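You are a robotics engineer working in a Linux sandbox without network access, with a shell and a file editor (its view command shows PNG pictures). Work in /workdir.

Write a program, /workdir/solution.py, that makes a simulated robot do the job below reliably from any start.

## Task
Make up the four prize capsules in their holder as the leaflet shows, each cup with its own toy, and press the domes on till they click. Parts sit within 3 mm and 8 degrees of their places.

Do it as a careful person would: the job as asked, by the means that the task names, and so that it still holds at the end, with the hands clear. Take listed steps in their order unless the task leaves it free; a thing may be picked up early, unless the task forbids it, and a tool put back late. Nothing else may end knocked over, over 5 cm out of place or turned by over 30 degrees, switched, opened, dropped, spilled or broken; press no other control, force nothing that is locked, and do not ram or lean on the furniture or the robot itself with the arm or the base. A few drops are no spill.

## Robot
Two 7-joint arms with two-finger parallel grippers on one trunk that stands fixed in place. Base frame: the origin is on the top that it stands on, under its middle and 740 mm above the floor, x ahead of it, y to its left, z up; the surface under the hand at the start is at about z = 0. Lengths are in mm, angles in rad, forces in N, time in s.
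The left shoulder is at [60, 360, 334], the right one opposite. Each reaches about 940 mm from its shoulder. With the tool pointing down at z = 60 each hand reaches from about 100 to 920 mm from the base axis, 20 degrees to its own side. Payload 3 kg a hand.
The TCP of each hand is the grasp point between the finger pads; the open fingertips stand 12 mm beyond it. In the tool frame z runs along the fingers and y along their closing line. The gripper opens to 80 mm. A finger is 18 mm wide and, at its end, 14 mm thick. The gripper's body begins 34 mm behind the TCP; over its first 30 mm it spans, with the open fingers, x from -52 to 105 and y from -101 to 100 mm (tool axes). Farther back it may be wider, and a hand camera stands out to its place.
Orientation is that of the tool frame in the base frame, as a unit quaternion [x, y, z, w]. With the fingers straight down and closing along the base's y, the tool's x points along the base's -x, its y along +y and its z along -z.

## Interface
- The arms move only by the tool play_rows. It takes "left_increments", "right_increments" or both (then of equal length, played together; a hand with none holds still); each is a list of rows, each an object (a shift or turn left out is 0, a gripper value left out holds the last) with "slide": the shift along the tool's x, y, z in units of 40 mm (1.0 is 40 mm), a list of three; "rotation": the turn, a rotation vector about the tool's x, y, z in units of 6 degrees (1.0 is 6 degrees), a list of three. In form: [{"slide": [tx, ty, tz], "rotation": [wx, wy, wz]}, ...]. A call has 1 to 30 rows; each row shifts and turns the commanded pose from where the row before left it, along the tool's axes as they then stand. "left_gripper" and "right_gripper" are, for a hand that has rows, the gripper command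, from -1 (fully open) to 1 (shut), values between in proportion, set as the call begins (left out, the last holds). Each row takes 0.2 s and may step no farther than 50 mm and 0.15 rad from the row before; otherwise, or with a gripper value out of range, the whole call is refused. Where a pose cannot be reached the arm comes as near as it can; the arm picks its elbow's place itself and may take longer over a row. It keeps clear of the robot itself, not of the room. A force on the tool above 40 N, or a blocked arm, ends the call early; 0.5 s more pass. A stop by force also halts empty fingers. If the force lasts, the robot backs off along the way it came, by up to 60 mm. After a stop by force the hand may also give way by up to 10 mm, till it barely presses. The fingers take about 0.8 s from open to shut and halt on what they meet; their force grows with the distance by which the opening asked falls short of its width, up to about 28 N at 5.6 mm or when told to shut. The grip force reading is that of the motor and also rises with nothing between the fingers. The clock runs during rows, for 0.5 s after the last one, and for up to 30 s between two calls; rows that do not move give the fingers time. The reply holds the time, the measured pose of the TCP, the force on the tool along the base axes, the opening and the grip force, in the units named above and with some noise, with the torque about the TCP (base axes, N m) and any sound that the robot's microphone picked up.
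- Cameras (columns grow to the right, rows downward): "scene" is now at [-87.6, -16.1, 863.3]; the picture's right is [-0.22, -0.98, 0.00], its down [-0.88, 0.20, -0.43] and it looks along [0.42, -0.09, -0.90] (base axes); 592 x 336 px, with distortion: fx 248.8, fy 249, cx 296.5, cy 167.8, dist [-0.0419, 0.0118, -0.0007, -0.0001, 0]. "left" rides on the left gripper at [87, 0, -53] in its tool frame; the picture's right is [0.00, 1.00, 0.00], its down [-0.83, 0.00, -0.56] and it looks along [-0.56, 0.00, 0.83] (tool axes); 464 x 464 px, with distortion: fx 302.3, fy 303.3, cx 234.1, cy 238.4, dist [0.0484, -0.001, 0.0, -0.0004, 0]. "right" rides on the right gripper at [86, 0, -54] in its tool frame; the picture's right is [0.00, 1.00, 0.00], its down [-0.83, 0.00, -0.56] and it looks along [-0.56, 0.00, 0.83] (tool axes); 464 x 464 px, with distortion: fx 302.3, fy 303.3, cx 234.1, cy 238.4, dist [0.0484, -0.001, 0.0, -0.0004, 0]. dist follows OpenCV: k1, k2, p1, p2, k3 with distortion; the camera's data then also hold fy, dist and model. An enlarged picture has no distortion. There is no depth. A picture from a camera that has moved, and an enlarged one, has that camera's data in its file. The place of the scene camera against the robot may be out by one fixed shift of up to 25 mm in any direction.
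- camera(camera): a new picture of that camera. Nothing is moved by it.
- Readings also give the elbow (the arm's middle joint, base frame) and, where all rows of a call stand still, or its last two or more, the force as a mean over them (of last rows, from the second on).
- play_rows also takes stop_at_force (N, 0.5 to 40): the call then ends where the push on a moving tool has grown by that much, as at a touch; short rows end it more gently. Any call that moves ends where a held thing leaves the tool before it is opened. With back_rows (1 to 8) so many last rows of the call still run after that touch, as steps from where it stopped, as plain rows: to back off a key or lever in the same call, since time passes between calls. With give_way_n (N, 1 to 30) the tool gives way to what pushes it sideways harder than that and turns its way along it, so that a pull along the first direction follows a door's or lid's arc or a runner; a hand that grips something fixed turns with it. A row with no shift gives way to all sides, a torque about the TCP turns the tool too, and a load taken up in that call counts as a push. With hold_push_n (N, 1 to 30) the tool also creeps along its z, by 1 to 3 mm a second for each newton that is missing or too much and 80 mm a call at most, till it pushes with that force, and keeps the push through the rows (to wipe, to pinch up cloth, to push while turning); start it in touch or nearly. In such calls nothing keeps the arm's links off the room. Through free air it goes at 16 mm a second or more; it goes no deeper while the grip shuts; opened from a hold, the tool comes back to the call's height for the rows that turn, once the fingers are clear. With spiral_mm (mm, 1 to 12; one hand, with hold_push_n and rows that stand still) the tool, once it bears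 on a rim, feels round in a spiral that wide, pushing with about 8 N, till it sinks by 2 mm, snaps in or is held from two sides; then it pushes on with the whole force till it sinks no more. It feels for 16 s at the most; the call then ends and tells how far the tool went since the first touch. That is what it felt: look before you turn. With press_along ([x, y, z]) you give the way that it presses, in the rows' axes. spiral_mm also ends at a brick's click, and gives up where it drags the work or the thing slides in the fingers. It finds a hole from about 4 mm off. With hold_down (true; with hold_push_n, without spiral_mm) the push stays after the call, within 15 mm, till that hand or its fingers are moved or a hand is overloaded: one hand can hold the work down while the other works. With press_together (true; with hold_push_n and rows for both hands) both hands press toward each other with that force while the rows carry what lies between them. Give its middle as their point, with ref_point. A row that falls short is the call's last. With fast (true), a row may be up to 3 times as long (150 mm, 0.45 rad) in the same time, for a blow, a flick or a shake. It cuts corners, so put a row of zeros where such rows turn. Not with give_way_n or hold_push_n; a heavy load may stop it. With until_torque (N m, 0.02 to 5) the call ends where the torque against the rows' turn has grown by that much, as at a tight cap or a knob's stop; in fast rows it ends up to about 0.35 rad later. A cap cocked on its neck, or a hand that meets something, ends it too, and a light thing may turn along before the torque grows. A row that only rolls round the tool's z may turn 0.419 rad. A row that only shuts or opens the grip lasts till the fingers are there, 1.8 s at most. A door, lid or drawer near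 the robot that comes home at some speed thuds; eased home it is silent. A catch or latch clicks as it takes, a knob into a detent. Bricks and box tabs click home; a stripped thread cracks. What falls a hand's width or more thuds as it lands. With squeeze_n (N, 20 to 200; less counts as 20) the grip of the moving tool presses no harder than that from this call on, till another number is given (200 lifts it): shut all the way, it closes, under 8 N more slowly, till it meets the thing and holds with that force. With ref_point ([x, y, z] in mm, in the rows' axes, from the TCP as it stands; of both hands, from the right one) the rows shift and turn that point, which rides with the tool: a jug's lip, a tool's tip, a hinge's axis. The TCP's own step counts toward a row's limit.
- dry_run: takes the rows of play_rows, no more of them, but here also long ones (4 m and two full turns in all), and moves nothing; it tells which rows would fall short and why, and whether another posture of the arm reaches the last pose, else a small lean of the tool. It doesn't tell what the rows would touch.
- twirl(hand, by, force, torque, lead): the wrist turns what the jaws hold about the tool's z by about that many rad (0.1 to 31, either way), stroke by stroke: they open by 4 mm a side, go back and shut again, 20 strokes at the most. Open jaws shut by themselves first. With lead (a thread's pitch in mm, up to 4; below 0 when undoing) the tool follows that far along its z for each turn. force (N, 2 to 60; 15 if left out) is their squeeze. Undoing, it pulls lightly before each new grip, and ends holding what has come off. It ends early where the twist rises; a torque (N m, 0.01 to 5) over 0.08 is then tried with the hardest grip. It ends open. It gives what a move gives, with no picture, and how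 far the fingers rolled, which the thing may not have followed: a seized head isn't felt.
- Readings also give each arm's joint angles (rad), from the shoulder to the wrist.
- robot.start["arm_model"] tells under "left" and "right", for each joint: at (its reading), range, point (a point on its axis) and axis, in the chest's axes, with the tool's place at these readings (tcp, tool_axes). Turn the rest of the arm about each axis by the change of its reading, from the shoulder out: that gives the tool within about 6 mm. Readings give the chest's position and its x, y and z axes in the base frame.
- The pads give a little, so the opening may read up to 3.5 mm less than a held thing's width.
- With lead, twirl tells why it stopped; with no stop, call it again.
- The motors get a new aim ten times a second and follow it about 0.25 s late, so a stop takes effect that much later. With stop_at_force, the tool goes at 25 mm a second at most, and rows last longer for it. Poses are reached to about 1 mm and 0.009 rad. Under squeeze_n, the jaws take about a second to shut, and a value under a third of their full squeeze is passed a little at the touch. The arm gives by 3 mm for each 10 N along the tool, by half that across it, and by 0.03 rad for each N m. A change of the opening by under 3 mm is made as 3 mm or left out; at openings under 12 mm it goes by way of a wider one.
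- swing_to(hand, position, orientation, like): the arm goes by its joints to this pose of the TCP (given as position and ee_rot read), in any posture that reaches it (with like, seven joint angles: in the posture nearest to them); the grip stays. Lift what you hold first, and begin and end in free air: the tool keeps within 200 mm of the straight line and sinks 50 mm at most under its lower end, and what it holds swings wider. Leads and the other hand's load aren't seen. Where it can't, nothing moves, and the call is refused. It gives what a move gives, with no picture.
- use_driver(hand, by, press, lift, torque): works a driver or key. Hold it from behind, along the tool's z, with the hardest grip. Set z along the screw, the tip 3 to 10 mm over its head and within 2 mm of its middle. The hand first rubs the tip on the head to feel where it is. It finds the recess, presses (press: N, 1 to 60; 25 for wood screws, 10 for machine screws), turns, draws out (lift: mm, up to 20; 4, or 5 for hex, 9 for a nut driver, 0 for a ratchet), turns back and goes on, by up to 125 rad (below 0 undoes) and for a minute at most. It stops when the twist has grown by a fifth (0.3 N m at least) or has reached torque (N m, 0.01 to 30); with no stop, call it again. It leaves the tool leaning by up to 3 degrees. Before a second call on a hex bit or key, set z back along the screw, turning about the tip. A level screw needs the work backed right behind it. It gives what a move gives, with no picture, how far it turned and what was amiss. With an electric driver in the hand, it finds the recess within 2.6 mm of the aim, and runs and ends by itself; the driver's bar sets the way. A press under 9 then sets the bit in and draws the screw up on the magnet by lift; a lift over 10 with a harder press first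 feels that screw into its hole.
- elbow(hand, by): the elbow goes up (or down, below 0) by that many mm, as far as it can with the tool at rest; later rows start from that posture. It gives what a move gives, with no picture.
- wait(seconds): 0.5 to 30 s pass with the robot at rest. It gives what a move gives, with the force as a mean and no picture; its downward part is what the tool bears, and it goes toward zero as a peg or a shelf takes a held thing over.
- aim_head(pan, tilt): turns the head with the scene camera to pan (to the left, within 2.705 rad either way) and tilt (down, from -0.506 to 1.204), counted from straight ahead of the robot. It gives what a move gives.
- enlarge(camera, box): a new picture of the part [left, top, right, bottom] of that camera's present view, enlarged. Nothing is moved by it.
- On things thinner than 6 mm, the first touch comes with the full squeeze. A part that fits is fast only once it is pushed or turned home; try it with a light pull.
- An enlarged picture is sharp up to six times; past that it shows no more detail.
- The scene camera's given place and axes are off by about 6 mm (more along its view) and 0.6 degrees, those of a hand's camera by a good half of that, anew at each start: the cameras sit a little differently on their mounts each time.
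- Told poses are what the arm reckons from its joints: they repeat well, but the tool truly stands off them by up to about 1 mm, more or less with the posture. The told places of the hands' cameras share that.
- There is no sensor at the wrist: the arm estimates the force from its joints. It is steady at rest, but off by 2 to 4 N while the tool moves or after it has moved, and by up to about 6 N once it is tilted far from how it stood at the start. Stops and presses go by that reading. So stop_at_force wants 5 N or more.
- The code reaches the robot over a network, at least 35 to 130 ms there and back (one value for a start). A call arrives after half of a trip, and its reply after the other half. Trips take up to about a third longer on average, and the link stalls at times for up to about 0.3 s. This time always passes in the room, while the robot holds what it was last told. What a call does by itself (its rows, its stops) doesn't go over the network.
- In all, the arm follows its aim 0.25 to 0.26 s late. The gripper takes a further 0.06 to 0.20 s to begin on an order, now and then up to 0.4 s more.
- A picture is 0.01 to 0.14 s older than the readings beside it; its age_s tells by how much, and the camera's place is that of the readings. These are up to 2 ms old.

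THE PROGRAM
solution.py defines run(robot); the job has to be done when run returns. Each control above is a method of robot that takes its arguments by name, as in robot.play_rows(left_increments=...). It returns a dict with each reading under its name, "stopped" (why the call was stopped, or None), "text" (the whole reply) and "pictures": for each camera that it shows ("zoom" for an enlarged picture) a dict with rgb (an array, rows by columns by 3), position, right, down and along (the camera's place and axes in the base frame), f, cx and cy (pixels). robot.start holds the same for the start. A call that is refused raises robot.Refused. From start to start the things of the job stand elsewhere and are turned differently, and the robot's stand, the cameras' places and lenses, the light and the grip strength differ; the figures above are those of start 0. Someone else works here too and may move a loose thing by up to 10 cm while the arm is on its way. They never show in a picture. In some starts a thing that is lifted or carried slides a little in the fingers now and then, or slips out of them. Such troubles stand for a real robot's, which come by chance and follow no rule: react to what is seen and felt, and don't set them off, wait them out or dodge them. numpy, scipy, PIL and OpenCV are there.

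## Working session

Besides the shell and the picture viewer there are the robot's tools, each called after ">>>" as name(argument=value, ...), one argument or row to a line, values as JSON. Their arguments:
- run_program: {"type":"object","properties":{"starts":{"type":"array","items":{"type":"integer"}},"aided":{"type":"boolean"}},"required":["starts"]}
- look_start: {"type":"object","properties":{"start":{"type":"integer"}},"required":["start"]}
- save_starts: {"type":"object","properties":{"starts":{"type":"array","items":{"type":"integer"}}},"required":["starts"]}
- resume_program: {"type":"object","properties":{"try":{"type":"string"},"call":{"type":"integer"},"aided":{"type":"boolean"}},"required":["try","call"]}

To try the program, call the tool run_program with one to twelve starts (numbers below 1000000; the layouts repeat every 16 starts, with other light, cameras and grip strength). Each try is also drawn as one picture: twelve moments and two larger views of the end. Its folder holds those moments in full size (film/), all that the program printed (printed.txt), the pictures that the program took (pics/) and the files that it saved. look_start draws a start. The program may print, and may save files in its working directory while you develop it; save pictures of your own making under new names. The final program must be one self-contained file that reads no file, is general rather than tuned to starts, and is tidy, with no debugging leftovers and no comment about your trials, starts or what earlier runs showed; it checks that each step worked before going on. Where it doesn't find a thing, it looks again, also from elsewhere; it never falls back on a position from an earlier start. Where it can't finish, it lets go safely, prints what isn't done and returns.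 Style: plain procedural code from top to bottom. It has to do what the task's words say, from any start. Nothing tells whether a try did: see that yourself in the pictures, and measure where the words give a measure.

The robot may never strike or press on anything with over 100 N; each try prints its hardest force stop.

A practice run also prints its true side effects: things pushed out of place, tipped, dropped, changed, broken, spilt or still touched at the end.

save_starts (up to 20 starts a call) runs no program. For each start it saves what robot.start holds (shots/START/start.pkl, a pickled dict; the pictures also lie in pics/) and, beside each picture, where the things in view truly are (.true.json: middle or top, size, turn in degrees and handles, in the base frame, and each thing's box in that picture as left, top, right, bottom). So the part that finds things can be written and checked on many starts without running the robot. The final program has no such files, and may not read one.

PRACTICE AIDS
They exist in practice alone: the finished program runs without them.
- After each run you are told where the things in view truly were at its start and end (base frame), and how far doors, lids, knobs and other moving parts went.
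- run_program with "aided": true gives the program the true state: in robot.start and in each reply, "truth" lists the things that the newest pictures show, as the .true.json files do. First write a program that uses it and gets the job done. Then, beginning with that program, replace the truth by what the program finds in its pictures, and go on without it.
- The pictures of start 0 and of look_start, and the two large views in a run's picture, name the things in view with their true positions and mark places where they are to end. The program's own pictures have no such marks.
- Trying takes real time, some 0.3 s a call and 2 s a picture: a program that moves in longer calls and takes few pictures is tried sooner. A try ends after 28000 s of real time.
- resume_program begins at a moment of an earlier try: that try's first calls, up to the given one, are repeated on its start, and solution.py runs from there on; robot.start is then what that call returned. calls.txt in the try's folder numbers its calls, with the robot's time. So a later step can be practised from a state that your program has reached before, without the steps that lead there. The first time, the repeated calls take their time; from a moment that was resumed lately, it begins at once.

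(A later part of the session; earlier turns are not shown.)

```bash
cd /workdir && cat src/10_head.py src/20_kin.py src/30_move.py
```

```text
"""Make up four prize capsules in their holder as the leaflet shows.

The head camera finds the parts and reads the leaflet. Each hand's camera is calibrated on the
holder and then measures every part before the grip, in the grip and in its place.
Lengths are in mm and angles in rad, in the base frame unless a name says otherwise.
"""
from itertools import permutations

import cv2
import numpy as np
from scipy import ndimage
from scipy.optimize import least_squares, linear_sum_assignment
from scipy.spatial.transform import Rotation

HANDS = ("left", "right")
UP = np.array([0.0, 0.0, 1.0])
TURNS = np.radians(np.arange(-180, 180, 15))
TIP = 12.0                  # the fingertips stand this far beyond the TCP

TABLE = np.array([112.0, 135.0, 150.0])     # colour of the table's top in white light
SHEET = (420, 297)                          # width and height of the leaflet
SHEET_LEAN = 0.47                           # how far it leans back
PITCH = 80.0                                # from seat to seat
FLOOR = 12.0                                # height of a seat's floor

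# Pale round bands: radius, height over the thing's foot, half width, half height, and the sides
# (-1 inner, 1 outer) that show as edges.
BANDS = {"seat": (29.75, 21.3, 1.75, 0.0, (-1, 1)),
         "cup": (21.7, 26.0, 0.5, 0.0, (-1,)),
         "dome": (26.35, 1.5, 0.05, 1.45, (-1, 1))}

CUPS = ("pink cup", "blue cup", "orange cup", "purple cup")
TOYS = ("doll", "cat", "chick", "frog")
HUES = {"pink cup": (338, 15), "blue cup": (220, 16), "orange cup": (21, 13), "purple cup": (268, 22),
        "doll": (2, 13), "chick": (48, 14), "frog": (118, 38)}      # middle and spread in degrees

# Each kind of part: radius, height, height of its foot in the holder, height of the TCP over its
# foot in the grip, and the fingers' opening there.
SIZES = {"cup": (26, 26, FLOOR, 24.0, 49.0), "dome": (26.5, 32, 34.0, 13.5, 48.5),
         "doll": (13, 31, 16.0, 34.5, 20.0), "cat": (12, 35, 16.0, 35.0, 21.5),
         "chick": (13, 32, 16.0, 35.0, 18.0), "frog": (13, 31, 16.0, 31.3, 23.0)}

# A toy's eyes: half their distance, their height, and how far they lie before its axis.
EYES = {"doll": (3.76, 21.5, 12.2), "cat": (4.69, 25.4, 10.3), "chick": (4.21, 26.7, 8.2), "frog": (5.94, 29.7, 7.8)}

now = {}                    # the robot, its newest readings and its arm models
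world = {}                  # what has been found: holder, leaflet, parts, camera corrections


class Stuck(Exception):
    """A step can't be done."""


def wrap(angle):
    return (angle + np.pi) % (2 * np.pi) - np.pi


def heading(angle):
    return np.array([np.cos(angle), np.sin(angle)])


def bearing(vector):
    return np.arctan2(vector[1], vector[0])


def at(xy, z):
    return np.array([xy[0], xy[1], z], float)


def apart(a, b):
    """Distance of two points as seen from above."""
    return float(np.hypot(a[0] - b[0], a[1] - b[1]))


def kind_of(name):
    return name.split()[-1]


def other(hand):
    return HANDS[1 - HANDS.index(hand)]


# ---------------------------------------------------------------- the arms' geometry

def pointing_down(yaw):
    """Tool orientation with the fingers down and the hand's camera looking along `yaw`."""
    return Rotation.from_euler("z", yaw) * Rotation.from_euler("y", np.pi)


def read_arm_models(start):
    chest, axes = np.array(start["chest position"]), np.array(start["chest axes"])
    for hand in HANDS:
        model = start["arm_model"][hand]
        now[hand] = {"at": np.array(model["at"]), "range": np.array(model["range"]),
                     "point": chest + np.array(model["point"]) @ axes,
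                     "axis": np.array(model["axis"]) @ axes,
                     "tcp": chest + np.array(model["tcp"]) @ axes,
                     "tool": (np.array(model["tool_axes"]) @ axes).T, "load": 0.0}


def shoulder(hand):
    return now[hand]["point"][1]


def joints(hand):
    return np.array(now[hand + "_joint angles"])


def position(hand):
    return np.array(now[hand + "_position"])


def orientation(hand):
    return Rotation.from_quat(now[hand + "_ee_rot"])


def yaw_of(hand):
    return bearing(-orientation(hand).as_matrix()[:, 0])


def forward(hand, postures):
    """For each posture: its joints' points and axes, the TCP and the tool's axes."""
    arm, postures = now[hand], np.atleast_2d(postures)
    turn, shift = np.tile(np.eye(3), (len(postures), 1, 1)), np.zeros((len(postures), 3))
    points, axes = [], []
    for point, axis, angles in zip(arm["point"], arm["axis"], (postures - arm["at"]).T):
        points.append(turn @ point + shift)
        axes.append(turn @ axis)
        turn = turn @ Rotation.from_rotvec(angles[:, None] * axis).as_matrix()
        shift = points[-1] - turn @ point
    return np.stack(points, 1), np.stack(axes, 1), turn @ arm["tcp"] + shift, turn @ arm["tool"]


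def reach_down(hand, seeds, target, upright=300.0, rounds=30):
    """Bend each seed, its forearm roll kept, till the tool points down at `target`.

    `upright` weighs the tool's lean against the TCP's place.
    """
    postures, free = np.array(seeds, float), [0, 1, 2, 3, 5]
    for _ in range(rounds):
        points, axes, tcp, tool = forward(hand, postures)
        error = np.hstack([target - tcp, -upright * tool[:, :2, 2]])
        slope = np.concatenate([np.cross(axes, tcp[:, None] - points),
                                upright * np.cross(axes, tool[:, None, :, 2])[..., :2]], 2)[:, free]
        normal = slope @ slope.transpose(0, 2, 1) + 100 * np.eye(5)
        step = np.linalg.solve(normal, slope @ error[..., None])[..., 0]
        postures[:, free] += step / np.maximum(1, np.abs(step).max(1) / 0.3)[:, None]
    return postures, (np.linalg.norm(error, axis=1) < 1.5) & (tool[:, 2, 2] < 0)


def rolled_to(hand, postures, yaws):
    """The postures with the last joint set so that the hand has these yaws."""
    postures = np.array(postures, float)
    _, axes, _, tool = forward(hand, postures)
    turn = (yaws - bearing(-tool[:, :, 0].T)) * np.sign(axes[:, 6, 2])
    middle = now[hand]["range"][6].mean()
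    postures[:, 6] = middle + wrap(postures[:, 6] + turn - middle)
    return postures


def joint_margin(hand, postures):
    limits = now[hand]["range"]
    return np.minimum(postures - limits[:, 0], limits[:, 1] - postures)


def plain_posture(hand, direction):
    """Elbow up and wrist straight, with the arm turned to `direction`."""
    return np.array([direction * np.sign(now[hand]["axis"][0][2]), 0.2, 0, 2.3, 0, 0.64, 0])


def parked_posture(hand, facing):
    """The hand high at its own side, and the shoulder leaning away from `facing`, narrow side on."""
    aside = 0.45 * np.sign(shoulder(hand)[1])
    sense = np.sign(now[hand]["axis"][0][2])
    turn = wrap(aside - facing)
    return np.array([sense * facing, -0.25, sense * turn, 1.85 + 0.25 * np.cos(turn), 0, 1.29, 0])


# ---------------------------------------------------------------- clearance

MAST = np.vstack([[[0, 0, 0, 52], [0, 0, 35, 52]], np.linspace([20, 0, 100, 42], [-110, 0, 860, 42], 20)])
PALM = ([[0, y, z, 31] for y in (-74, -37, 0, 37, 74) for z in (-64, -90)]
        + [[-32, 0, -66, 26], [87, 0, -56, 24], [55, 0, -80, 18], [0, 0, -135, 45]])


def hand_balls(tcp, tool, gap, load=0.0):
    """Balls (x, y, z, radius) that cover the hand and a load that hangs so far below the TCP."""
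    fingers = [[x, side * (gap / 2 + out), z, radius] for side in (-1, 1)
               for x, out, z, radius in ((-3, 7, 4, 8), (3, 7, 4, 8), (0, 15, -18, 14))]
    balls = np.array(fingers + PALM + [[0, 0, load - 26, 26]] * bool(load), float)
    middles = tcp[:, None] + balls[:, :3] @ tool.transpose(0, 2, 1)
    return np.concatenate([middles, np.broadcast_to(balls[:, 3:], (len(tcp), len(balls), 1))], 2)


def arm_balls(hand, postures):
    """Balls that cover the arm's stand, its upper arm and its forearm, for each posture."""
    points, axes, tcp, tool = forward(hand, postures)
    top, elbow, wrist = points[:, 1], points[:, 3], points[:, 5]
    foot, back = top * [1, 1, 0], tcp - 245 * tool[:, :, 2]
    stand = [(foot + 40 * UP, foot + 100 * UP, 80), (foot + 150 * UP, top, 62),
             (top - 72 * axes[:, 1], top + 72 * axes[:, 1], 58)]
    upper = [(top, points[:, 2], 60), (elbow - 58 * axes[:, 3], elbow + 58 * axes[:, 3], 55)]
    lower = [(elbow, wrist, 58), (wrist - 55 * axes[:, 5], wrist + 55 * axes[:, 5], 48),
             (back, tcp - 160 * tool[:, :, 2], 46)]

    def strung(rods):
        return np.stack([np.column_stack([a + share * (b - a), np.full(len(a), radius)])
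                         for a, b, radius in rods for share in np.linspace(0, 1, 5)], 1)

    return strung(stand), strung(upper), strung(lower)


def between(balls, others):
    """The least gap between two sets of balls, for each pose."""
    middles = np.linalg.norm(balls[:, :, None, :3] - others[:, None, :, :3], axis=3)
    return (middles - balls[:, :, None, 3] - others[:, None, :, 3]).min((1, 2))


def robot_clearance(hand, postures, idle_posture):
    """How far the arm stays from the mast, its own stand and the other arm."""
    stand, upper, lower = arm_balls(hand, postures)
    palm = hand_balls(*forward(hand, postures)[2:], 80)
    idle = np.concatenate([*arm_balls(other(hand), idle_posture), MAST[None],
                           hand_balls(*forward(other(hand), idle_posture)[2:], 80)], 1)
    return np.minimum(between(np.concatenate([upper, lower, palm], 1), idle),
                      between(np.concatenate([lower[:, 3:], palm], 1), stand))


def leaflet_clearance(balls):
    if "leaflet" not in world:
        return np.full(len(balls), np.inf)
    foot, across, upward = world["leaflet"]
    offset = balls[..., :3] - foot
    outside = np.maximum.reduce([offset @ np.cross(across, upward), offset[..., 2] - SHEET[1] * upward[2],
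                                 np.abs(offset @ across) - SHEET[0] / 2])
    return (outside - balls[..., 3]).min(1)


def post_clearance(balls, posts):
    """How far the balls stay from upright cylinders (x, y, radius, height)."""
    if not len(posts):
        return np.full(len(balls), np.inf)
    posts = np.array(posts, float)
    beside = np.linalg.norm(balls[:, :, None, :2] - posts[:, :2], axis=3) - posts[:, 2]
    above = balls[:, :, None, 2] - posts[:, 3]
    return (np.hypot(np.maximum(beside, 0), np.maximum(above, 0)) - balls[:, :, None, 3]).min((1, 2))


def ways_to(hand, spot, low, high, yaws, gap, posts):
    """Ways for a hand to come down on `spot` from TCP height `high` to `low`, best first."""
    direction = bearing(spot - shoulder(hand)[:2])
    seeds = [plain_posture(hand, direction) + [-swivel, 0, swivel, 0, roll, 0, 0]
             for roll in (0, -0.6, 0.6, -1.2, 1.2, -1.7, 1.7, -2.1, 2.1, -2.5, 2.5, -2.7, 2.7)
             for swivel in (0, -0.7, 0.7)]
    tops, top_ok = reach_down(hand, seeds, at(spot, high))
    bottoms, bottom_ok = reach_down(hand, tops, at(spot, low))
    margin = np.minimum(joint_margin(hand, tops), joint_margin(hand, bottoms))[:, :6].min(1)
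    elbow = np.minimum(forward(hand, tops)[0][:, 3, 2], forward(hand, bottoms)[0][:, 3, 2])
    cost = (np.abs(tops[:, 4]) + 0.3 * np.abs(tops[:, 2]) + 2 * np.abs(tops - bottoms).max(1)
            + 12 * np.maximum(0, 0.2 - margin) + 3 * np.maximum(0, 0.2 - tops[:, 5])
            + 2 * np.maximum(0, 1.1 - tops[:, 3]))
    usable = np.flatnonzero(top_ok & bottom_ok & (margin > 0.03) & (elbow > 350))
    kept = []
    for index in usable[np.argsort(cost[usable])]:
        if len(kept) < 6 and all(np.abs(tops[index] - tops[k]).max() > 0.2 for k in kept):
            kept.append(index)
    facing = bearing(spot - shoulder(other(hand))[:2])
    idle = parked_posture(other(hand), facing)
    ways = []
    for index in kept:
        top, bottom = (rolled_to(hand, np.tile(q[index], (len(yaws), 1)), yaws) for q in (tops, bottoms))
        roll = np.minimum(joint_margin(hand, top), joint_margin(hand, bottom))[:, 6]
        own = np.minimum(robot_clearance(hand, top, idle), robot_clearance(hand, bottom, idle))
        balls = hand_balls(*forward(hand, bottom)[2:], gap)
        sheet, things = leaflet_clearance(balls), post_clearance(balls, posts)
        total = (cost[index] + 3 * np.maximum(0, 0.6 - roll) + 0.06 * np.maximum(0, 45 - own)
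                 + 0.05 * np.maximum(0, 40 - sheet) + 0.25 * np.maximum(0, 10 - things))
        fits = (roll > 0.15) & (np.abs(top[:, 6] - bottom[:, 6]) < 2) & (own > -10) & (sheet > 5) & (things > 0)
        ways += [{"hand": hand, "target": at(spot, high), "yaw": yaws[k], "posture": top[k],
                  "facing": facing, "cost": total[k], "own": own[k]} for k in np.flatnonzero(fits)]
    return sorted(ways, key=lambda way: way["cost"])

# ---------------------------------------------------------------- moving

def call(name, **arguments):
    """Use one of the robot's controls and keep its readings."""
    reply = getattr(now["robot"], name)(**arguments)
    now.update({key: value for key, value in reply.items() if key != "pictures"})
    return reply


def take_aim_from_readings(hand):
    now[hand]["aim"] = (position(hand), orientation(hand))


def rows_between(start, end, pace):
    """Rows along the straight line between two poses, none longer than `pace`."""
    shift, turn = end[0] - start[0], (start[1].inv() * end[1]).as_rotvec()
    count = int(np.ceil(max(np.linalg.norm(shift) / pace, np.linalg.norm(turn) / 0.14, 1e-6)))
    return [{"slide": ((start[1] * Rotation.from_rotvec(turn * k / count)).inv().apply(shift) / count / 40).tolist(),
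             "rotation": (turn / count / np.radians(6)).tolist()} for k in range(count)]


def move(hand, *targets, yaw=None, pace=25.0, **options):
    """Go through the targets in straight lines. Tells whether the hand got to the last."""
    pose, rows = now[hand]["aim"], []
    for target in targets:
        goal = (np.array(target, float), pose[1] if yaw is None else pointing_down(yaw))
        rows += rows_between(pose, goal, pace)
        pose = goal
    for first in range(0, len(rows), 29):
        reply = call("play_rows", **{hand + "_increments": rows[first:first + 29] + [{}]}, **options)
        now["snaps"] += "snap" in reply["text"] or "click" in reply["text"]
        if reply["stopped"] or "out of reach" in reply["text"]:
            take_aim_from_readings(hand)
            return False
    now[hand]["aim"] = (0.65 * pose[0] + 0.35 * position(hand), pose[1])
    return True


def sink(hand, depth, **options):
    """Go straight down by so much, or up, whatever bears on the hand. Tells whether it wasn't stopped."""
    place, turn = now[hand]["aim"]
    return_to = place - depth * UP
    going = move(hand, return_to, **options)
    if going:
        now[hand]["aim"] = (return_to, turn)
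    return going


def set_fingers(hand, gap, **options):
    call("play_rows", **{hand + "_increments": [{}] * 7, hand + "_gripper": 1 - gap / 40}, **options)
    return now[hand + "_finger_gap"]


def clearances(hand, postures):
    """For each posture: the gaps to the robot, to the leaflet and to what stands on the table."""
    balls = hand_balls(*forward(hand, postures)[2:], 80, now[hand]["load"])
    return np.column_stack([robot_clearance(hand, postures, joints(other(hand))), leaflet_clearance(balls),
                            post_clearance(balls, skyline())])


def swing_margin(hand, start, end, needed):
    """By how much a swing between two postures beats the needed gaps and keeps near its chord."""
    postures = np.linspace(start, end, 14)
    tcp = forward(hand, postures)[2]
    stray = np.linalg.norm(tcp - np.linspace(tcp[0], tcp[-1], 14), axis=1).max()
    sag = tcp[[0, -1], 2].min() - tcp[:, 2].min()
    return min((clearances(hand, postures) - needed).min(), 160 - stray, 40 - sag)


def swing(hand, posture, target=None, yaw=None):
    """One swing by the joints to a posture. Tells whether the robot took it."""
    _, _, tcp, tool = forward(hand, posture)
    target = tcp[0] if target is None else target
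    turned = Rotation.from_matrix(tool[0]) if yaw is None else pointing_down(yaw)
    try:
        reply = call("swing_to", hand=hand, position=target.tolist(), orientation=turned.as_quat().tolist(),
                     like=posture.tolist())
    except now["robot"].Refused as refusal:
        trace("refused", refusal)
        return False
    trace("swing", hand, np.round(target), np.round(posture, 2), joints(hand), reply["stopped"])
    if reply["stopped"] or np.linalg.norm(position(hand) - target) > 4:
        take_aim_from_readings(hand)
        return False
    now[hand]["aim"] = (target, turned)
    return True


def halfway_postures(hand, start, end, needed):
    """Clear postures about midway between two others, and how far out of the way each is."""
    ends, seed = forward(hand, [start, end])[2], (start + end) / 2
    outward = at(heading(bearing(ends.mean(0) - shoulder(hand))), 0)
    offsets = np.array([out * outward + rise * UP for rise in (4, 25, 80, 170) for out in (0, 50, -70, 130, -170)])
    postures = reach_down(hand, np.tile(seed, (len(offsets), 1)), ends.mean(0) + offsets, upright=2.0, rounds=6)[0]
    postures = np.clip(postures, *(now[hand]["range"] + [0.03, -0.03]).T)
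    clear = (clearances(hand, postures) - needed).min(1) > 0
    return postures[clear], np.linalg.norm(offsets[clear] * [0.5, 0.5, 1], axis=1)


def route(hand, start, end, needed, splits=3):
    """The postures to swing through, as few and as low as leave the way clear; None if there are none."""
    if swing_margin(hand, start, end, needed) > 0:
        return [end]
    if not splits:
        return None
    middles, detours = halfway_postures(hand, start, end, needed)
    scores = [min(swing_margin(hand, start, middle, needed), swing_margin(hand, middle, end, needed), 0)
              - 0.15 * detour for middle, detour in zip(middles, detours)]
    for index in np.argsort(scores)[::-1][:2]:
        first = route(hand, start, middles[index], needed, splits - 1)
        second = first and route(hand, middles[index], end, needed, splits - 1)
        if second:
            return first + second
    return None


def travel(hand, posture, target=None, yaw=None):
    """Swing along a clear route to a posture. Tells whether the hand got there."""
    ends = np.array([joints(hand), posture])
    needed = np.minimum(clearances(hand, ends).min(0) - [6, 3, 4], [15, 30, 15])
    stops = route(hand, *ends, needed)
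    for tcp in forward(hand, ends)[2]:
        if not stops:
            direction = bearing(tcp - shoulder(hand))
            spot = shoulder(hand)[:2] + 370 * heading(direction)
            hub = reach_down(hand, [plain_posture(hand, direction)], at(spot, 170))[0][0]
            first, second = route(hand, ends[0], hub, needed), route(hand, hub, ends[1], needed)
            stops = first and second and first + second
    trace("route", stops and len(stops), np.round(needed))
    return bool(stops) and all(swing(hand, via) for via in stops[:-1]) and swing(hand, posture, target, yaw)


def park(hand, facing):
    posture = parked_posture(hand, facing)
    if np.abs(joints(hand) - posture).max() > 0.25 and not travel(hand, posture):
        raise Stuck(f"the {hand} arm can't get out of the way")


def take_way(way):
    """Get the other arm out of the way, and bring the hand to the way's target in its posture."""
    hand = way["hand"]
    idle = joints(other(hand))
    if position(other(hand))[2] < 300 or robot_clearance(hand, way["posture"], idle)[0] < min(60, way["own"]):
        park(other(hand), way["facing"])
    return travel(hand, way["posture"], way["target"], way["yaw"])
```

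```bash
cd /workdir && cat src/40_see.py src/50_find.py src/55_measure.py
```

```text
# ---------------------------------------------------------------- pictures

def view_of(picture, camera):
    """A picture with its camera's told place and axes (right, down, along as columns)."""
    left, _, right = np.linalg.svd(np.column_stack([picture["right"], picture["down"], picture["along"]]))
    return {"camera": camera, "rgb": picture["rgb"].astype(np.float32), "f": picture["f"],
            "centre": np.array([picture["cx"], picture["cy"]]),
            "told": (np.array(picture["position"], float), left @ right)}


def note_mount(hand, picture):
    """Keep a hand camera's data, with its place and axes in the tool's frame."""
    view, tool = view_of(picture, hand), orientation(hand).as_matrix()
    now[hand]["mount"] = dict(view, told=((view["told"][0] - position(hand)) @ tool, tool.T @ view["told"][1]))


def standing(camera):
    """A camera's data as it stands now. A hand's camera is placed by the hand's own pose."""
    if camera == "scene":
        return now["head view"]
    view, tool = now[camera]["mount"], orientation(camera).as_matrix()
    return dict(view, told=(position(camera) + tool @ view["told"][0], tool @ view["told"][1]))


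def look(camera, point=None, width=None):
    """A new picture without distortion: all that the camera sees, or so many mm of it round a point."""
    view = standing(camera)
    size = np.array(view["rgb"].shape[1::-1])
    middle = half = size / 2
    if point is not None:
        place, axes = camera_pose(view)
        half = half * np.clip(width * view["f"] / ((point - place) @ axes[:, 2]) / size[0], 1 / 6, 1)
        middle = np.clip(project(view, point), half, size - half)
    picture = call("enlarge", camera=camera, box=[round(edge) for edge in (*(middle - half), *(middle + half))])
    return dict(view_of(picture["pictures"]["zoom"], camera), told=standing(camera)["told"])


def camera_pose(view):
    """The camera's place and axes, with the correction found for its mount."""
    (place, axes), fix = view["told"], world.get(view["camera"] + " fix", np.zeros(6))
    return place + axes @ fix[:3], axes @ Rotation.from_rotvec(fix[3:]).as_matrix()


def project(view, points):
    place, axes = camera_pose(view)
    local = (points - place) @ axes
    return view["centre"] + view["f"] * local[..., :2] / np.maximum(local[..., 2:], 1e-3)


def unproject(view, pixels, z):
    """Where the rays through these pixels meet the level z."""
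    place, axes = camera_pose(view)
    flat = (np.asarray(pixels, float) - view["centre"]) / view["f"]
    rays = np.concatenate([flat, np.ones(flat.shape[:-1] + (1,))], -1) @ axes.T
    return place + rays * ((z - place[2]) / rays[..., 2])[..., None]


def sample(view, points, image=None):
    """The picture's values at these points (rows by columns by 3); NaN outside it."""
    pixels = project(view, points).astype(np.float32)
    return cv2.remap(view["rgb"] if image is None else image, pixels[..., 0], pixels[..., 1], cv2.INTER_LINEAR,
                     borderValue=(np.nan,) * 3)


def level_grid(middle, half_size, step, z):
    """Points of a level patch, laid out as the robot sees them: x up the rows, y to the left."""
    xs, ys = (middle[k] - step * np.arange(-round(half_size[k] / step), round(half_size[k] / step) + 1) for k in (0, 1))
    return np.stack(np.broadcast_arrays(xs[:, None], ys, z), -1)


def against_table(patch, step):
    """A level patch with its light evened out, so that the bare table has its own colour all over."""
    logs = np.log(patch + 4)
    coarse = np.nan_to_num(logs[::4, ::4])
    seen, blue = coarse[..., 0] > 0, coarse[..., 2] - coarse[..., 0]
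    usual = np.median(coarse[seen & (np.abs(blue - np.percentile(blue[seen], 88)) < 0.08)], 0)
    ground = usual
    for reach in (0.4, 0.25, 0.12):
        bare = (np.ptp(coarse - ground, axis=2) < 0.12) & (np.abs(coarse - ground).max(2) < reach)
        total = cv2.GaussianBlur(np.dstack([(coarse - usual) * bare[..., None], bare]).astype(np.float32), (0, 0), 12 / step)
        ground = usual + total[..., :3] / (total[..., 3:] + 0.01)
    return np.exp(logs - cv2.resize(ground, patch.shape[1::-1])) * TABLE


def hue_saturation_value(rgb):
    hsv = cv2.cvtColor(np.nan_to_num(rgb).astype(np.float32), cv2.COLOR_RGB2HSV)
    return hsv[..., 0], hsv[..., 1], hsv[..., 2]


def likeness(name, rgb):
    """From 0 to 1: how well each pixel of a balanced picture has the colour of that cup or toy."""
    hue, saturation, value = hue_saturation_value(rgb)
    if name == "cat":
        return np.clip((0.22 - saturation) / 0.06, 0, 1) * np.clip((value - 150) / 30, 0, 1)
    middle, spread = HUES[name]
    least = 0.36 if name == "blue cup" else 0.22
    off = np.abs((hue - middle + 180) % 360 - 180) / spread
    return np.clip(2.5 - 2 * off, 0, 1) * np.clip((saturation - least) / 0.1, 0, 1)


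def ring_mean(image, inner, outer, step, sector=None):
    """The mean of a level patch over a ring, or a sixth of it, round each of its points."""
    size = int(outer / step) + 1
    x, y = np.mgrid[-size:size + 1, -size:size + 1] * step
    radius = np.hypot(x, y)
    kernel = np.clip((outer - radius) / step + 0.5, 0, 1) - (inner > 0) * np.clip((inner - radius) / step + 0.5, 0, 1)
    if sector is not None:
        kernel *= np.abs(wrap(np.arctan2(y, x) - sector * np.pi / 3)) < np.pi / 6
    return cv2.filter2D(image.astype(np.float32), -1, kernel / kernel.sum(), borderType=cv2.BORDER_CONSTANT)


def peak(score):
    return np.unravel_index(np.argmax(score), score.shape)


def mosaic(views, grid, step):
    """The views' pictures of a level patch, joined and balanced."""
    joined = np.full(grid.shape, np.nan, np.float32)
    for view in views:
        patch = sample(view, grid)
        joined = np.where(np.isnan(patch), joined, patch)
    return against_table(joined, step)

# ---------------------------------------------------------------- finding things

def seats_of(holder):
    """The middles of the four seats, from the robot's left to its right."""
    return holder[:2] + np.outer([1.5, 0.5, -0.5, -1.5], PITCH * heading(holder[2] + np.pi / 2))


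def find_holder(views, middle, half_size):
    """The holder's place and turn as these views show it, by its four pale rings; or None."""
    step = 1.5
    grid = level_grid(middle, half_size, step, BANDS["seat"][1])
    patch = mosaic(views, grid, step)
    _, saturation, value = hue_saturation_value(patch)
    grey = ring_mean((saturation < 0.14) & (value > 110), 0, 33, step)
    votes = ring_mean(value, 27.5, 32, step) - (ring_mean(value, 22, 26, step) + ring_mean(value, 33, 36, step)) / 2
    votes = np.clip(votes, 0, 40) * np.clip(2 * grey - 1, 0, 1)
    best = (3.0, None)
    for turn in np.radians(np.arange(-20, 20.1, 0.5)):
        shifted = [cv2.warpAffine(votes, np.array([[1, 0, y / step], [0, 1, x / step]]), votes.shape[::-1])
                   for x, y in seats_of(np.array([0, 0, turn]))]
        score = (np.mean(shifted, 0) + np.min(shifted, 0)) / 2
        if score.max() > best[0]:
            best = (score.max(), np.append(grid[peak(score)][:2], turn))
    trace("holder", best)
    return best[1]


def find_leaflet(views, holder):
    """The middle of the leaflet's lower edge, and the ways across and up its sheet; or None."""
    step = 2.0
    grid = level_grid(holder[:2] + [215, 0], (135, 400), step, 0.0)
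    _, saturation, value = hue_saturation_value(mosaic(views, grid, step))
    paper = ndimage.binary_opening((saturation < 0.2) & (value > 135), iterations=1)
    paper = ndimage.binary_opening(ndimage.binary_fill_holes(ndimage.binary_closing(paper, iterations=2)), iterations=9)
    labels, count = ndimage.label(paper)
    if not count:
        return None
    sheet = grid[labels == np.argmax(np.bincount(labels.ravel())[1:]) + 1][:, :2]
    turns = np.radians(np.arange(-30, 30.1, 0.25))
    depths = sheet @ heading(turns)
    turn = turns[np.argmax((depths < np.percentile(depths, 0.3, axis=0) + 8).sum(0))]
    back, across = heading(turn), heading(turn - np.pi / 2)
    edge = np.percentile(sheet @ back, 0.3)
    width = (sheet @ across)[sheet @ back < edge + 25]
    trace("leaflet width", np.ptp(width))
    if abs(np.ptp(width) - SHEET[0]) > 60:
        return None
    foot = edge * back + (width.min() + width.max()) / 2 * across
    return at(foot, 0), at(across, 0), at(np.sin(SHEET_LEAN) * back, np.cos(SHEET_LEAN))


def read_leaflet(leaflet):
    """The cup and the toy for each seat, from the leaflet's view from above; or None."""
    foot, across, upward = leaflet
    middle, step, pitch = foot + 135 * across + 66 * upward, 0.5, 27.1
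    rights, ups = np.meshgrid(np.arange(-72, 72, step), np.arange(35, -35, -step))
    patch = sample(look("scene", middle, 170), middle + rights[..., None] * across + ups[..., None] * upward)
    value = np.nan_to_num(patch).max(2)
    patch = 300 * (np.nan_to_num(patch) / np.median(patch[value > np.percentile(value, 60)], 0)) ** 1.7

    def at_the_seats(image):
        return np.array([np.roll(image, round((1.5 - seat) * pitch / step), 1) for seat in range(4)])

    row, column = peak(at_the_seats(ring_mean(np.minimum(hue_saturation_value(patch)[1], 0.4), 0, 9, step)).sum(0))
    plan = []
    for names, inner, outer in ((CUPS, 5, 7.5), (TOYS, 0, 3)):
        scores = np.array([at_the_seats(ring_mean(likeness(name, patch), inner, outer, step))[:, row, column]
                           for name in names]).T
        seats, chosen = linear_sum_assignment(scores, maximize=True)
        trace("leaflet", scores[seats, chosen], np.sort(scores, None)[-5])
        if np.sort(scores[seats, chosen])[1] < 0.15:
            return None
        plan.append([names[index] for index in chosen])
    return plan


def open_table(grid):
    """Which points lie clear of the holder, the leaflet and the robot's feet."""
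    holder, (foot, across, upward) = world["holder"], world["leaflet"]
    offset = grid[..., :2] - holder[:2]
    clear = (np.abs(offset @ heading(holder[2])) > 40) | (np.abs(offset @ heading(holder[2] + np.pi / 2)) > 186)
    clear &= ((grid - foot) @ np.cross(UP, across) < -15) | (np.abs((grid - foot) @ across) > SHEET[0] / 2 + 45)
    for spot, radius in ((shoulder("left"), 105), (shoulder("right"), 105), (np.zeros(2), 60)):
        clear &= np.linalg.norm(grid[..., :2] - spot[:2], axis=2) > radius
    return clear


def dome_scores(patch, step):
    """How much less blue than its surroundings on all sides the table is within a dome's width."""
    change = np.nan_to_num(np.log(patch / TABLE), nan=9)
    plain = ndimage.binary_erosion((np.abs(change).max(2) < 0.4) & (np.ptp(change, axis=2) < 0.2), iterations=2)
    paler = np.clip(change[..., 0] - change[..., 2], -0.02, 0.12) * plain
    share = ring_mean(plain, 0, 20, step)
    inside = ring_mean(paler, 0, 20, step) / np.maximum(share, 0.75)
    shares = np.array([ring_mean(plain, 32, 42, step, sector) for sector in range(6)])
    around = np.array([ring_mean(paler, 32, 42, step, sector) for sector in range(6)]) / np.maximum(shares, 0.1)
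    around = np.sort(np.where(shares > 0.4, around, 0), axis=0)[-2:].mean(0)
    return (inside - around) * ((shares > 0.6).sum(0) >= 3) * (share > 0.6)


def find_parts(views, middle, half_size):
    """The loose parts that these views show: (score, name, place) for each."""
    step = 1.5
    grid = level_grid(middle, half_size, step, 15.0)
    patch = mosaic(views, grid, step)
    clear = open_table(grid)
    hue, saturation, _ = hue_saturation_value(patch)
    table = (np.abs(hue - 204) < 16) & (saturation > 0.13) & (saturation < 0.36)
    found = []
    for name in CUPS + TOYS:
        radius = 26 if name in CUPS else 12
        like = likeness(name, patch)
        score = ring_mean(like, 0, radius, step) - ring_mean(like * (0.7 + 0.8 * clear), radius + 9, radius + 17, step)
        score *= clear * np.clip(ring_mean(table, radius + 9, radius + 20, step) / 0.2 - 1.5, 0, 1)
        found.append((score.max(), name, grid[peak(score)][:2]))
    score = 13 * dome_scores(patch, step) * clear
    for _ in range(6):
        spot = grid[peak(score)][:2]
        found.append((score.max(), "dome", spot))
        score[np.linalg.norm(grid[..., :2] - spot, axis=2) < 48] = 0
    return found


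def toy_middle(view, spot):
    """The middle of the outline of the toy at `spot`."""
    step = 1.5
    grid = level_grid(spot, (90, 90), step, 15.0)
    solid = np.ptp(np.nan_to_num(np.log(mosaic([view], grid, step) / TABLE)), axis=2) > 0.13
    distance = np.linalg.norm(grid[..., :2] - spot, axis=2)
    labels = ndimage.label(ndimage.binary_opening(solid & (distance < 36), iterations=2))[0]
    inner = labels[(distance < 8) & (labels > 0)]
    return grid[labels == np.bincount(inner).argmax()].mean(0)[:2] if len(inner) else spot

# ---------------------------------------------------------------- measuring things

def band_outline(view, kind, foot, lean=(0, 0), stretch=(0, 0)):
    """The edges of a band in a picture: their pixels, and the directions in which it gets brighter.

    A grip stretches the band along and across the camera's line of sight.
    """
    radius, height, half_width, half_height, sides = BANDS[kind]
    axes = camera_pose(view)[1]
    tipped = (Rotation.from_rotvec([*lean, 0]) * Rotation.from_euler("z", bearing(axes[:, 0]) + np.pi / 2)).as_matrix()
    circle = heading(np.linspace(0, 2 * np.pi, 72, endpoint=False)).T
    outward = circle @ tipped[:, :2].T
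    points = foot + (circle * np.add(radius, stretch)) @ tipped[:, :2].T + height * tipped[:, 2]
    middle, wider, higher = project(view, points + np.array([0 * outward, outward, 0 * outward + tipped[:, 2]]))
    normal = (np.roll(middle, 1, 0) - np.roll(middle, -1, 0)) @ [[0, 1], [-1, 0]]
    normal *= (np.sign(((wider - middle) * normal).sum(1)) / np.linalg.norm(normal, axis=1))[:, None]
    half = (half_width * np.abs(((wider - middle) * normal).sum(1))
            + half_height * np.abs(((higher - middle) * normal).sum(1)))[:, None]
    return np.vstack([middle + side * half * normal for side in sides]), np.vstack([-side * normal for side in sides])


def brightness(view):
    if "brightness" not in view:
        view["brightness"] = cv2.GaussianBlur(40 * np.log(view["rgb"] @ np.float32([0.45, 0.4, 0.15]) + 25), (0, 0), 0.9)
    return view["brightness"]


def edges_near(view, pixels, normals, window):
    """How far along each normal the nearest clear rise in brightness lies; NaN where there is none."""
    steps = np.arange(-window - 1, window + 1.01, 0.25)
    line = pixels[:, None] + steps[:, None] * normals[:, None]
    rise = 4 * np.gradient(ndimage.map_coordinates(brightness(view), [line[..., 1], line[..., 0]], order=1,
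                                                   cval=np.nan), axis=1)
    rise = np.nan_to_num(rise) * np.isfinite(rise).all(1)[:, None]
    best = (np.sqrt(np.maximum(rise, 0)) * (1 - 0.4 * (steps / (window + 1)) ** 2)).argmax(1)
    top = rise[np.arange(len(rise)), best]
    weight = np.maximum(rise - 0.6 * top[:, None], 0) * (np.abs(steps - steps[best][:, None]) <= 1.5)
    return np.where((top > 0.5) & (np.abs(steps[best]) <= window), weight @ steps / (weight.sum(1) + 1e-9), np.nan)


def fit_outlines(outlines, start, leeway, windows):
    """Fit the numbers that `outlines` turns into (view, pixels, normals) to the pictures' edges.

    Gives them, and the share of the outlines' points that lie on an edge.
    """
    numbers, leeway = np.array(start, float), np.array(leeway, float)
    for window in windows:
        drawn = outlines(numbers)
        pixels, normals = (np.vstack([outline[k] for outline in drawn]) for k in (1, 2))
        offsets = np.concatenate([edges_near(*outline, window) for outline in drawn])
        seen = np.isfinite(offsets)
        slopes = np.array([((np.vstack([outline[1] for outline in outlines(numbers + nudge / 20)]) - pixels) * normals).sum(1)
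                           for nudge in np.diag(leeway)]).T[seen] * 20
        misses, drift = offsets[seen], (numbers - start) / leeway
        for _ in range(8):
            weighted = slopes.T / (1 + (misses / max(0.5, window / 4)) ** 2)
            step = np.linalg.solve(weighted @ slopes + np.eye(len(numbers)), weighted @ offsets[seen] - drift)
            misses = offsets[seen] - slopes @ step
        numbers = numbers + step * leeway
    inside = ((pixels > 3) & (pixels < np.array(drawn[0][0]["rgb"].shape[1::-1]) - 4)).all(1)
    return numbers, (np.abs(misses) < 1).sum() / max(inside.sum(), len(inside) / 3)


def band_votes(view, kind, foot, reach):
    """Where, within `reach` of `foot` and at its height, the picture shows such a band best."""
    radius, height, half_width, half_height, sides = BANDS[kind]
    step, size = 0.5, int((radius + 5) / 0.5)
    grid = level_grid(foot, [reach + size * step] * 2, step, foot[2] + height)
    slopes = np.nan_to_num(np.gradient(cv2.GaussianBlur(sample(view, grid, brightness(view)), (0, 0), 0.8)))
    slopes /= np.maximum(np.hypot(*slopes), 1.5)
    offsets = np.mgrid[-size:size + 1, -size:size + 1] * step
    distance = np.hypot(*offsets) + 1e-9
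    weight = sum(-side * np.exp(-((distance - radius - side * (half_width + half_height / 2)) / 0.5) ** 2) for side in sides)
    votes = sum(cv2.matchTemplate(slope.astype(np.float32), (weight * offset / distance).astype(np.float32), cv2.TM_CCORR)
                for slope, offset in zip(slopes, offsets)) / np.abs(weight).sum()
    return votes.max(), at(grid[size:, size:][peak(votes)], foot[2])


def measure_band(view, kind, foot, reach, drops=(0,), free=(0, 0), squash=0.0):
    """A band's foot, its lean, and the share of it that shows there.

    It is sought within `reach` of `foot`, and so far below it as `drops` say. `free` gives the
    leeway of its height and of its lean, and `squash` by how much a grip has narrowed its radius.
    """
    start = max((band_votes(view, kind, foot - drop * UP, reach) for drop in drops), key=lambda vote: vote[0])[1]
    leeway = np.array([3, 3, free[0], free[1], free[1], 0.2 * bool(squash)]) + 1e-5
    numbers, share = fit_outlines(lambda trial: [(view, *band_outline(view, kind, trial[:3], trial[3:5], (0, -trial[5])))],
                                  [*start, 0, 0, squash], leeway, (6, 4, 2.5, 2))
    return numbers[:3], numbers[3:], share


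def dark_spots(view, middle):
    """The pixels of the small black spots near a point."""
    scale = view["f"] / np.linalg.norm(middle - camera_pose(view)[0])
    value = cv2.GaussianBlur(view["rgb"].max(2), (0, 0), 0.15 * scale)
    size = 2 * int(2.4 * scale) + 1
    around = cv2.morphologyEx(value, cv2.MORPH_CLOSE, cv2.getStructuringElement(cv2.MORPH_ELLIPSE, (size, size)))
    depth = np.maximum(0.62 - value / (around + 1), 0) * (around > 60)
    labels, count = ndimage.label(depth > 0)
    indices = np.arange(1, count + 1)
    areas = ndimage.sum(depth > 0, labels, indices) / scale ** 2
    kept = indices[(areas > 0.7) & (areas < 11) & (ndimage.maximum(depth, labels, indices) > 0.1)] if count else []
    return np.array(ndimage.center_of_mass(np.minimum(depth, 0.1), labels, kept)).reshape(-1, 2)[:, ::-1]


def find_face(view, toy, foot, reach):
    """A toy's foot, within `reach` of `foot`, and the way it faces; None if its eyes don't show."""
    half, height, ahead = EYES[toy]
    spots = unproject(view, dark_spots(view, foot + height * UP), foot[2] + height)[:, :2]
    best = (1.0, None)
    for right_eye, left_eye in permutations(spots, 2):
        face = bearing(left_eye - right_eye) - np.pi / 2
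        middle = (left_eye + right_eye) / 2 - ahead * heading(face)
        doubt = np.hypot((apart(left_eye, right_eye) / 2 / half - 1) / 0.15, apart(middle, foot) / reach)
        if doubt < best[0]:
            best = (doubt, (at(middle, foot[2]), wrap(face)))
    return best[1]


def fit_camera(camera, views, holder, leeway):
    """Correct a camera's mount from its views of the empty seats. Gives the holder and the fit's share."""
    def rims(trial):
        world[camera + " fix"] = trial[:6]
        return np.array([project(view, at(seat, BANDS["seat"][1])) for view in views for seat in seats_of(trial[6:])])

    def outlines(trial):
        world[camera + " fix"] = trial[:6]
        return [(view, *band_outline(view, "seat", at(seat, 0))) for view in views for seat in seats_of(trial[6:])]

    start = np.append(world.get(camera + " fix", np.zeros(6)), holder)
    votes = [(view, *band_votes(view, "seat", at(seat, 0), 12)) for view in views for seat in seats_of(holder)]
    pixels = np.array([project(view, foot + BANDS["seat"][1] * UP) for view, _, foot in votes])
    clear = np.array([vote for _, vote, _ in votes]) > 0.25
    trace("votes", np.round([vote for _, vote, _ in votes], 2))
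    start = least_squares(lambda trial: np.append((rims(trial) - pixels)[clear], (trial - start) / leeway),
                          start, x_scale=leeway, loss="soft_l1").x
    numbers, share = fit_outlines(outlines, start, leeway, (4, 3, 2, 1.5))
    world[camera + " fix"] = numbers[:6]
    return numbers[6:], share
```

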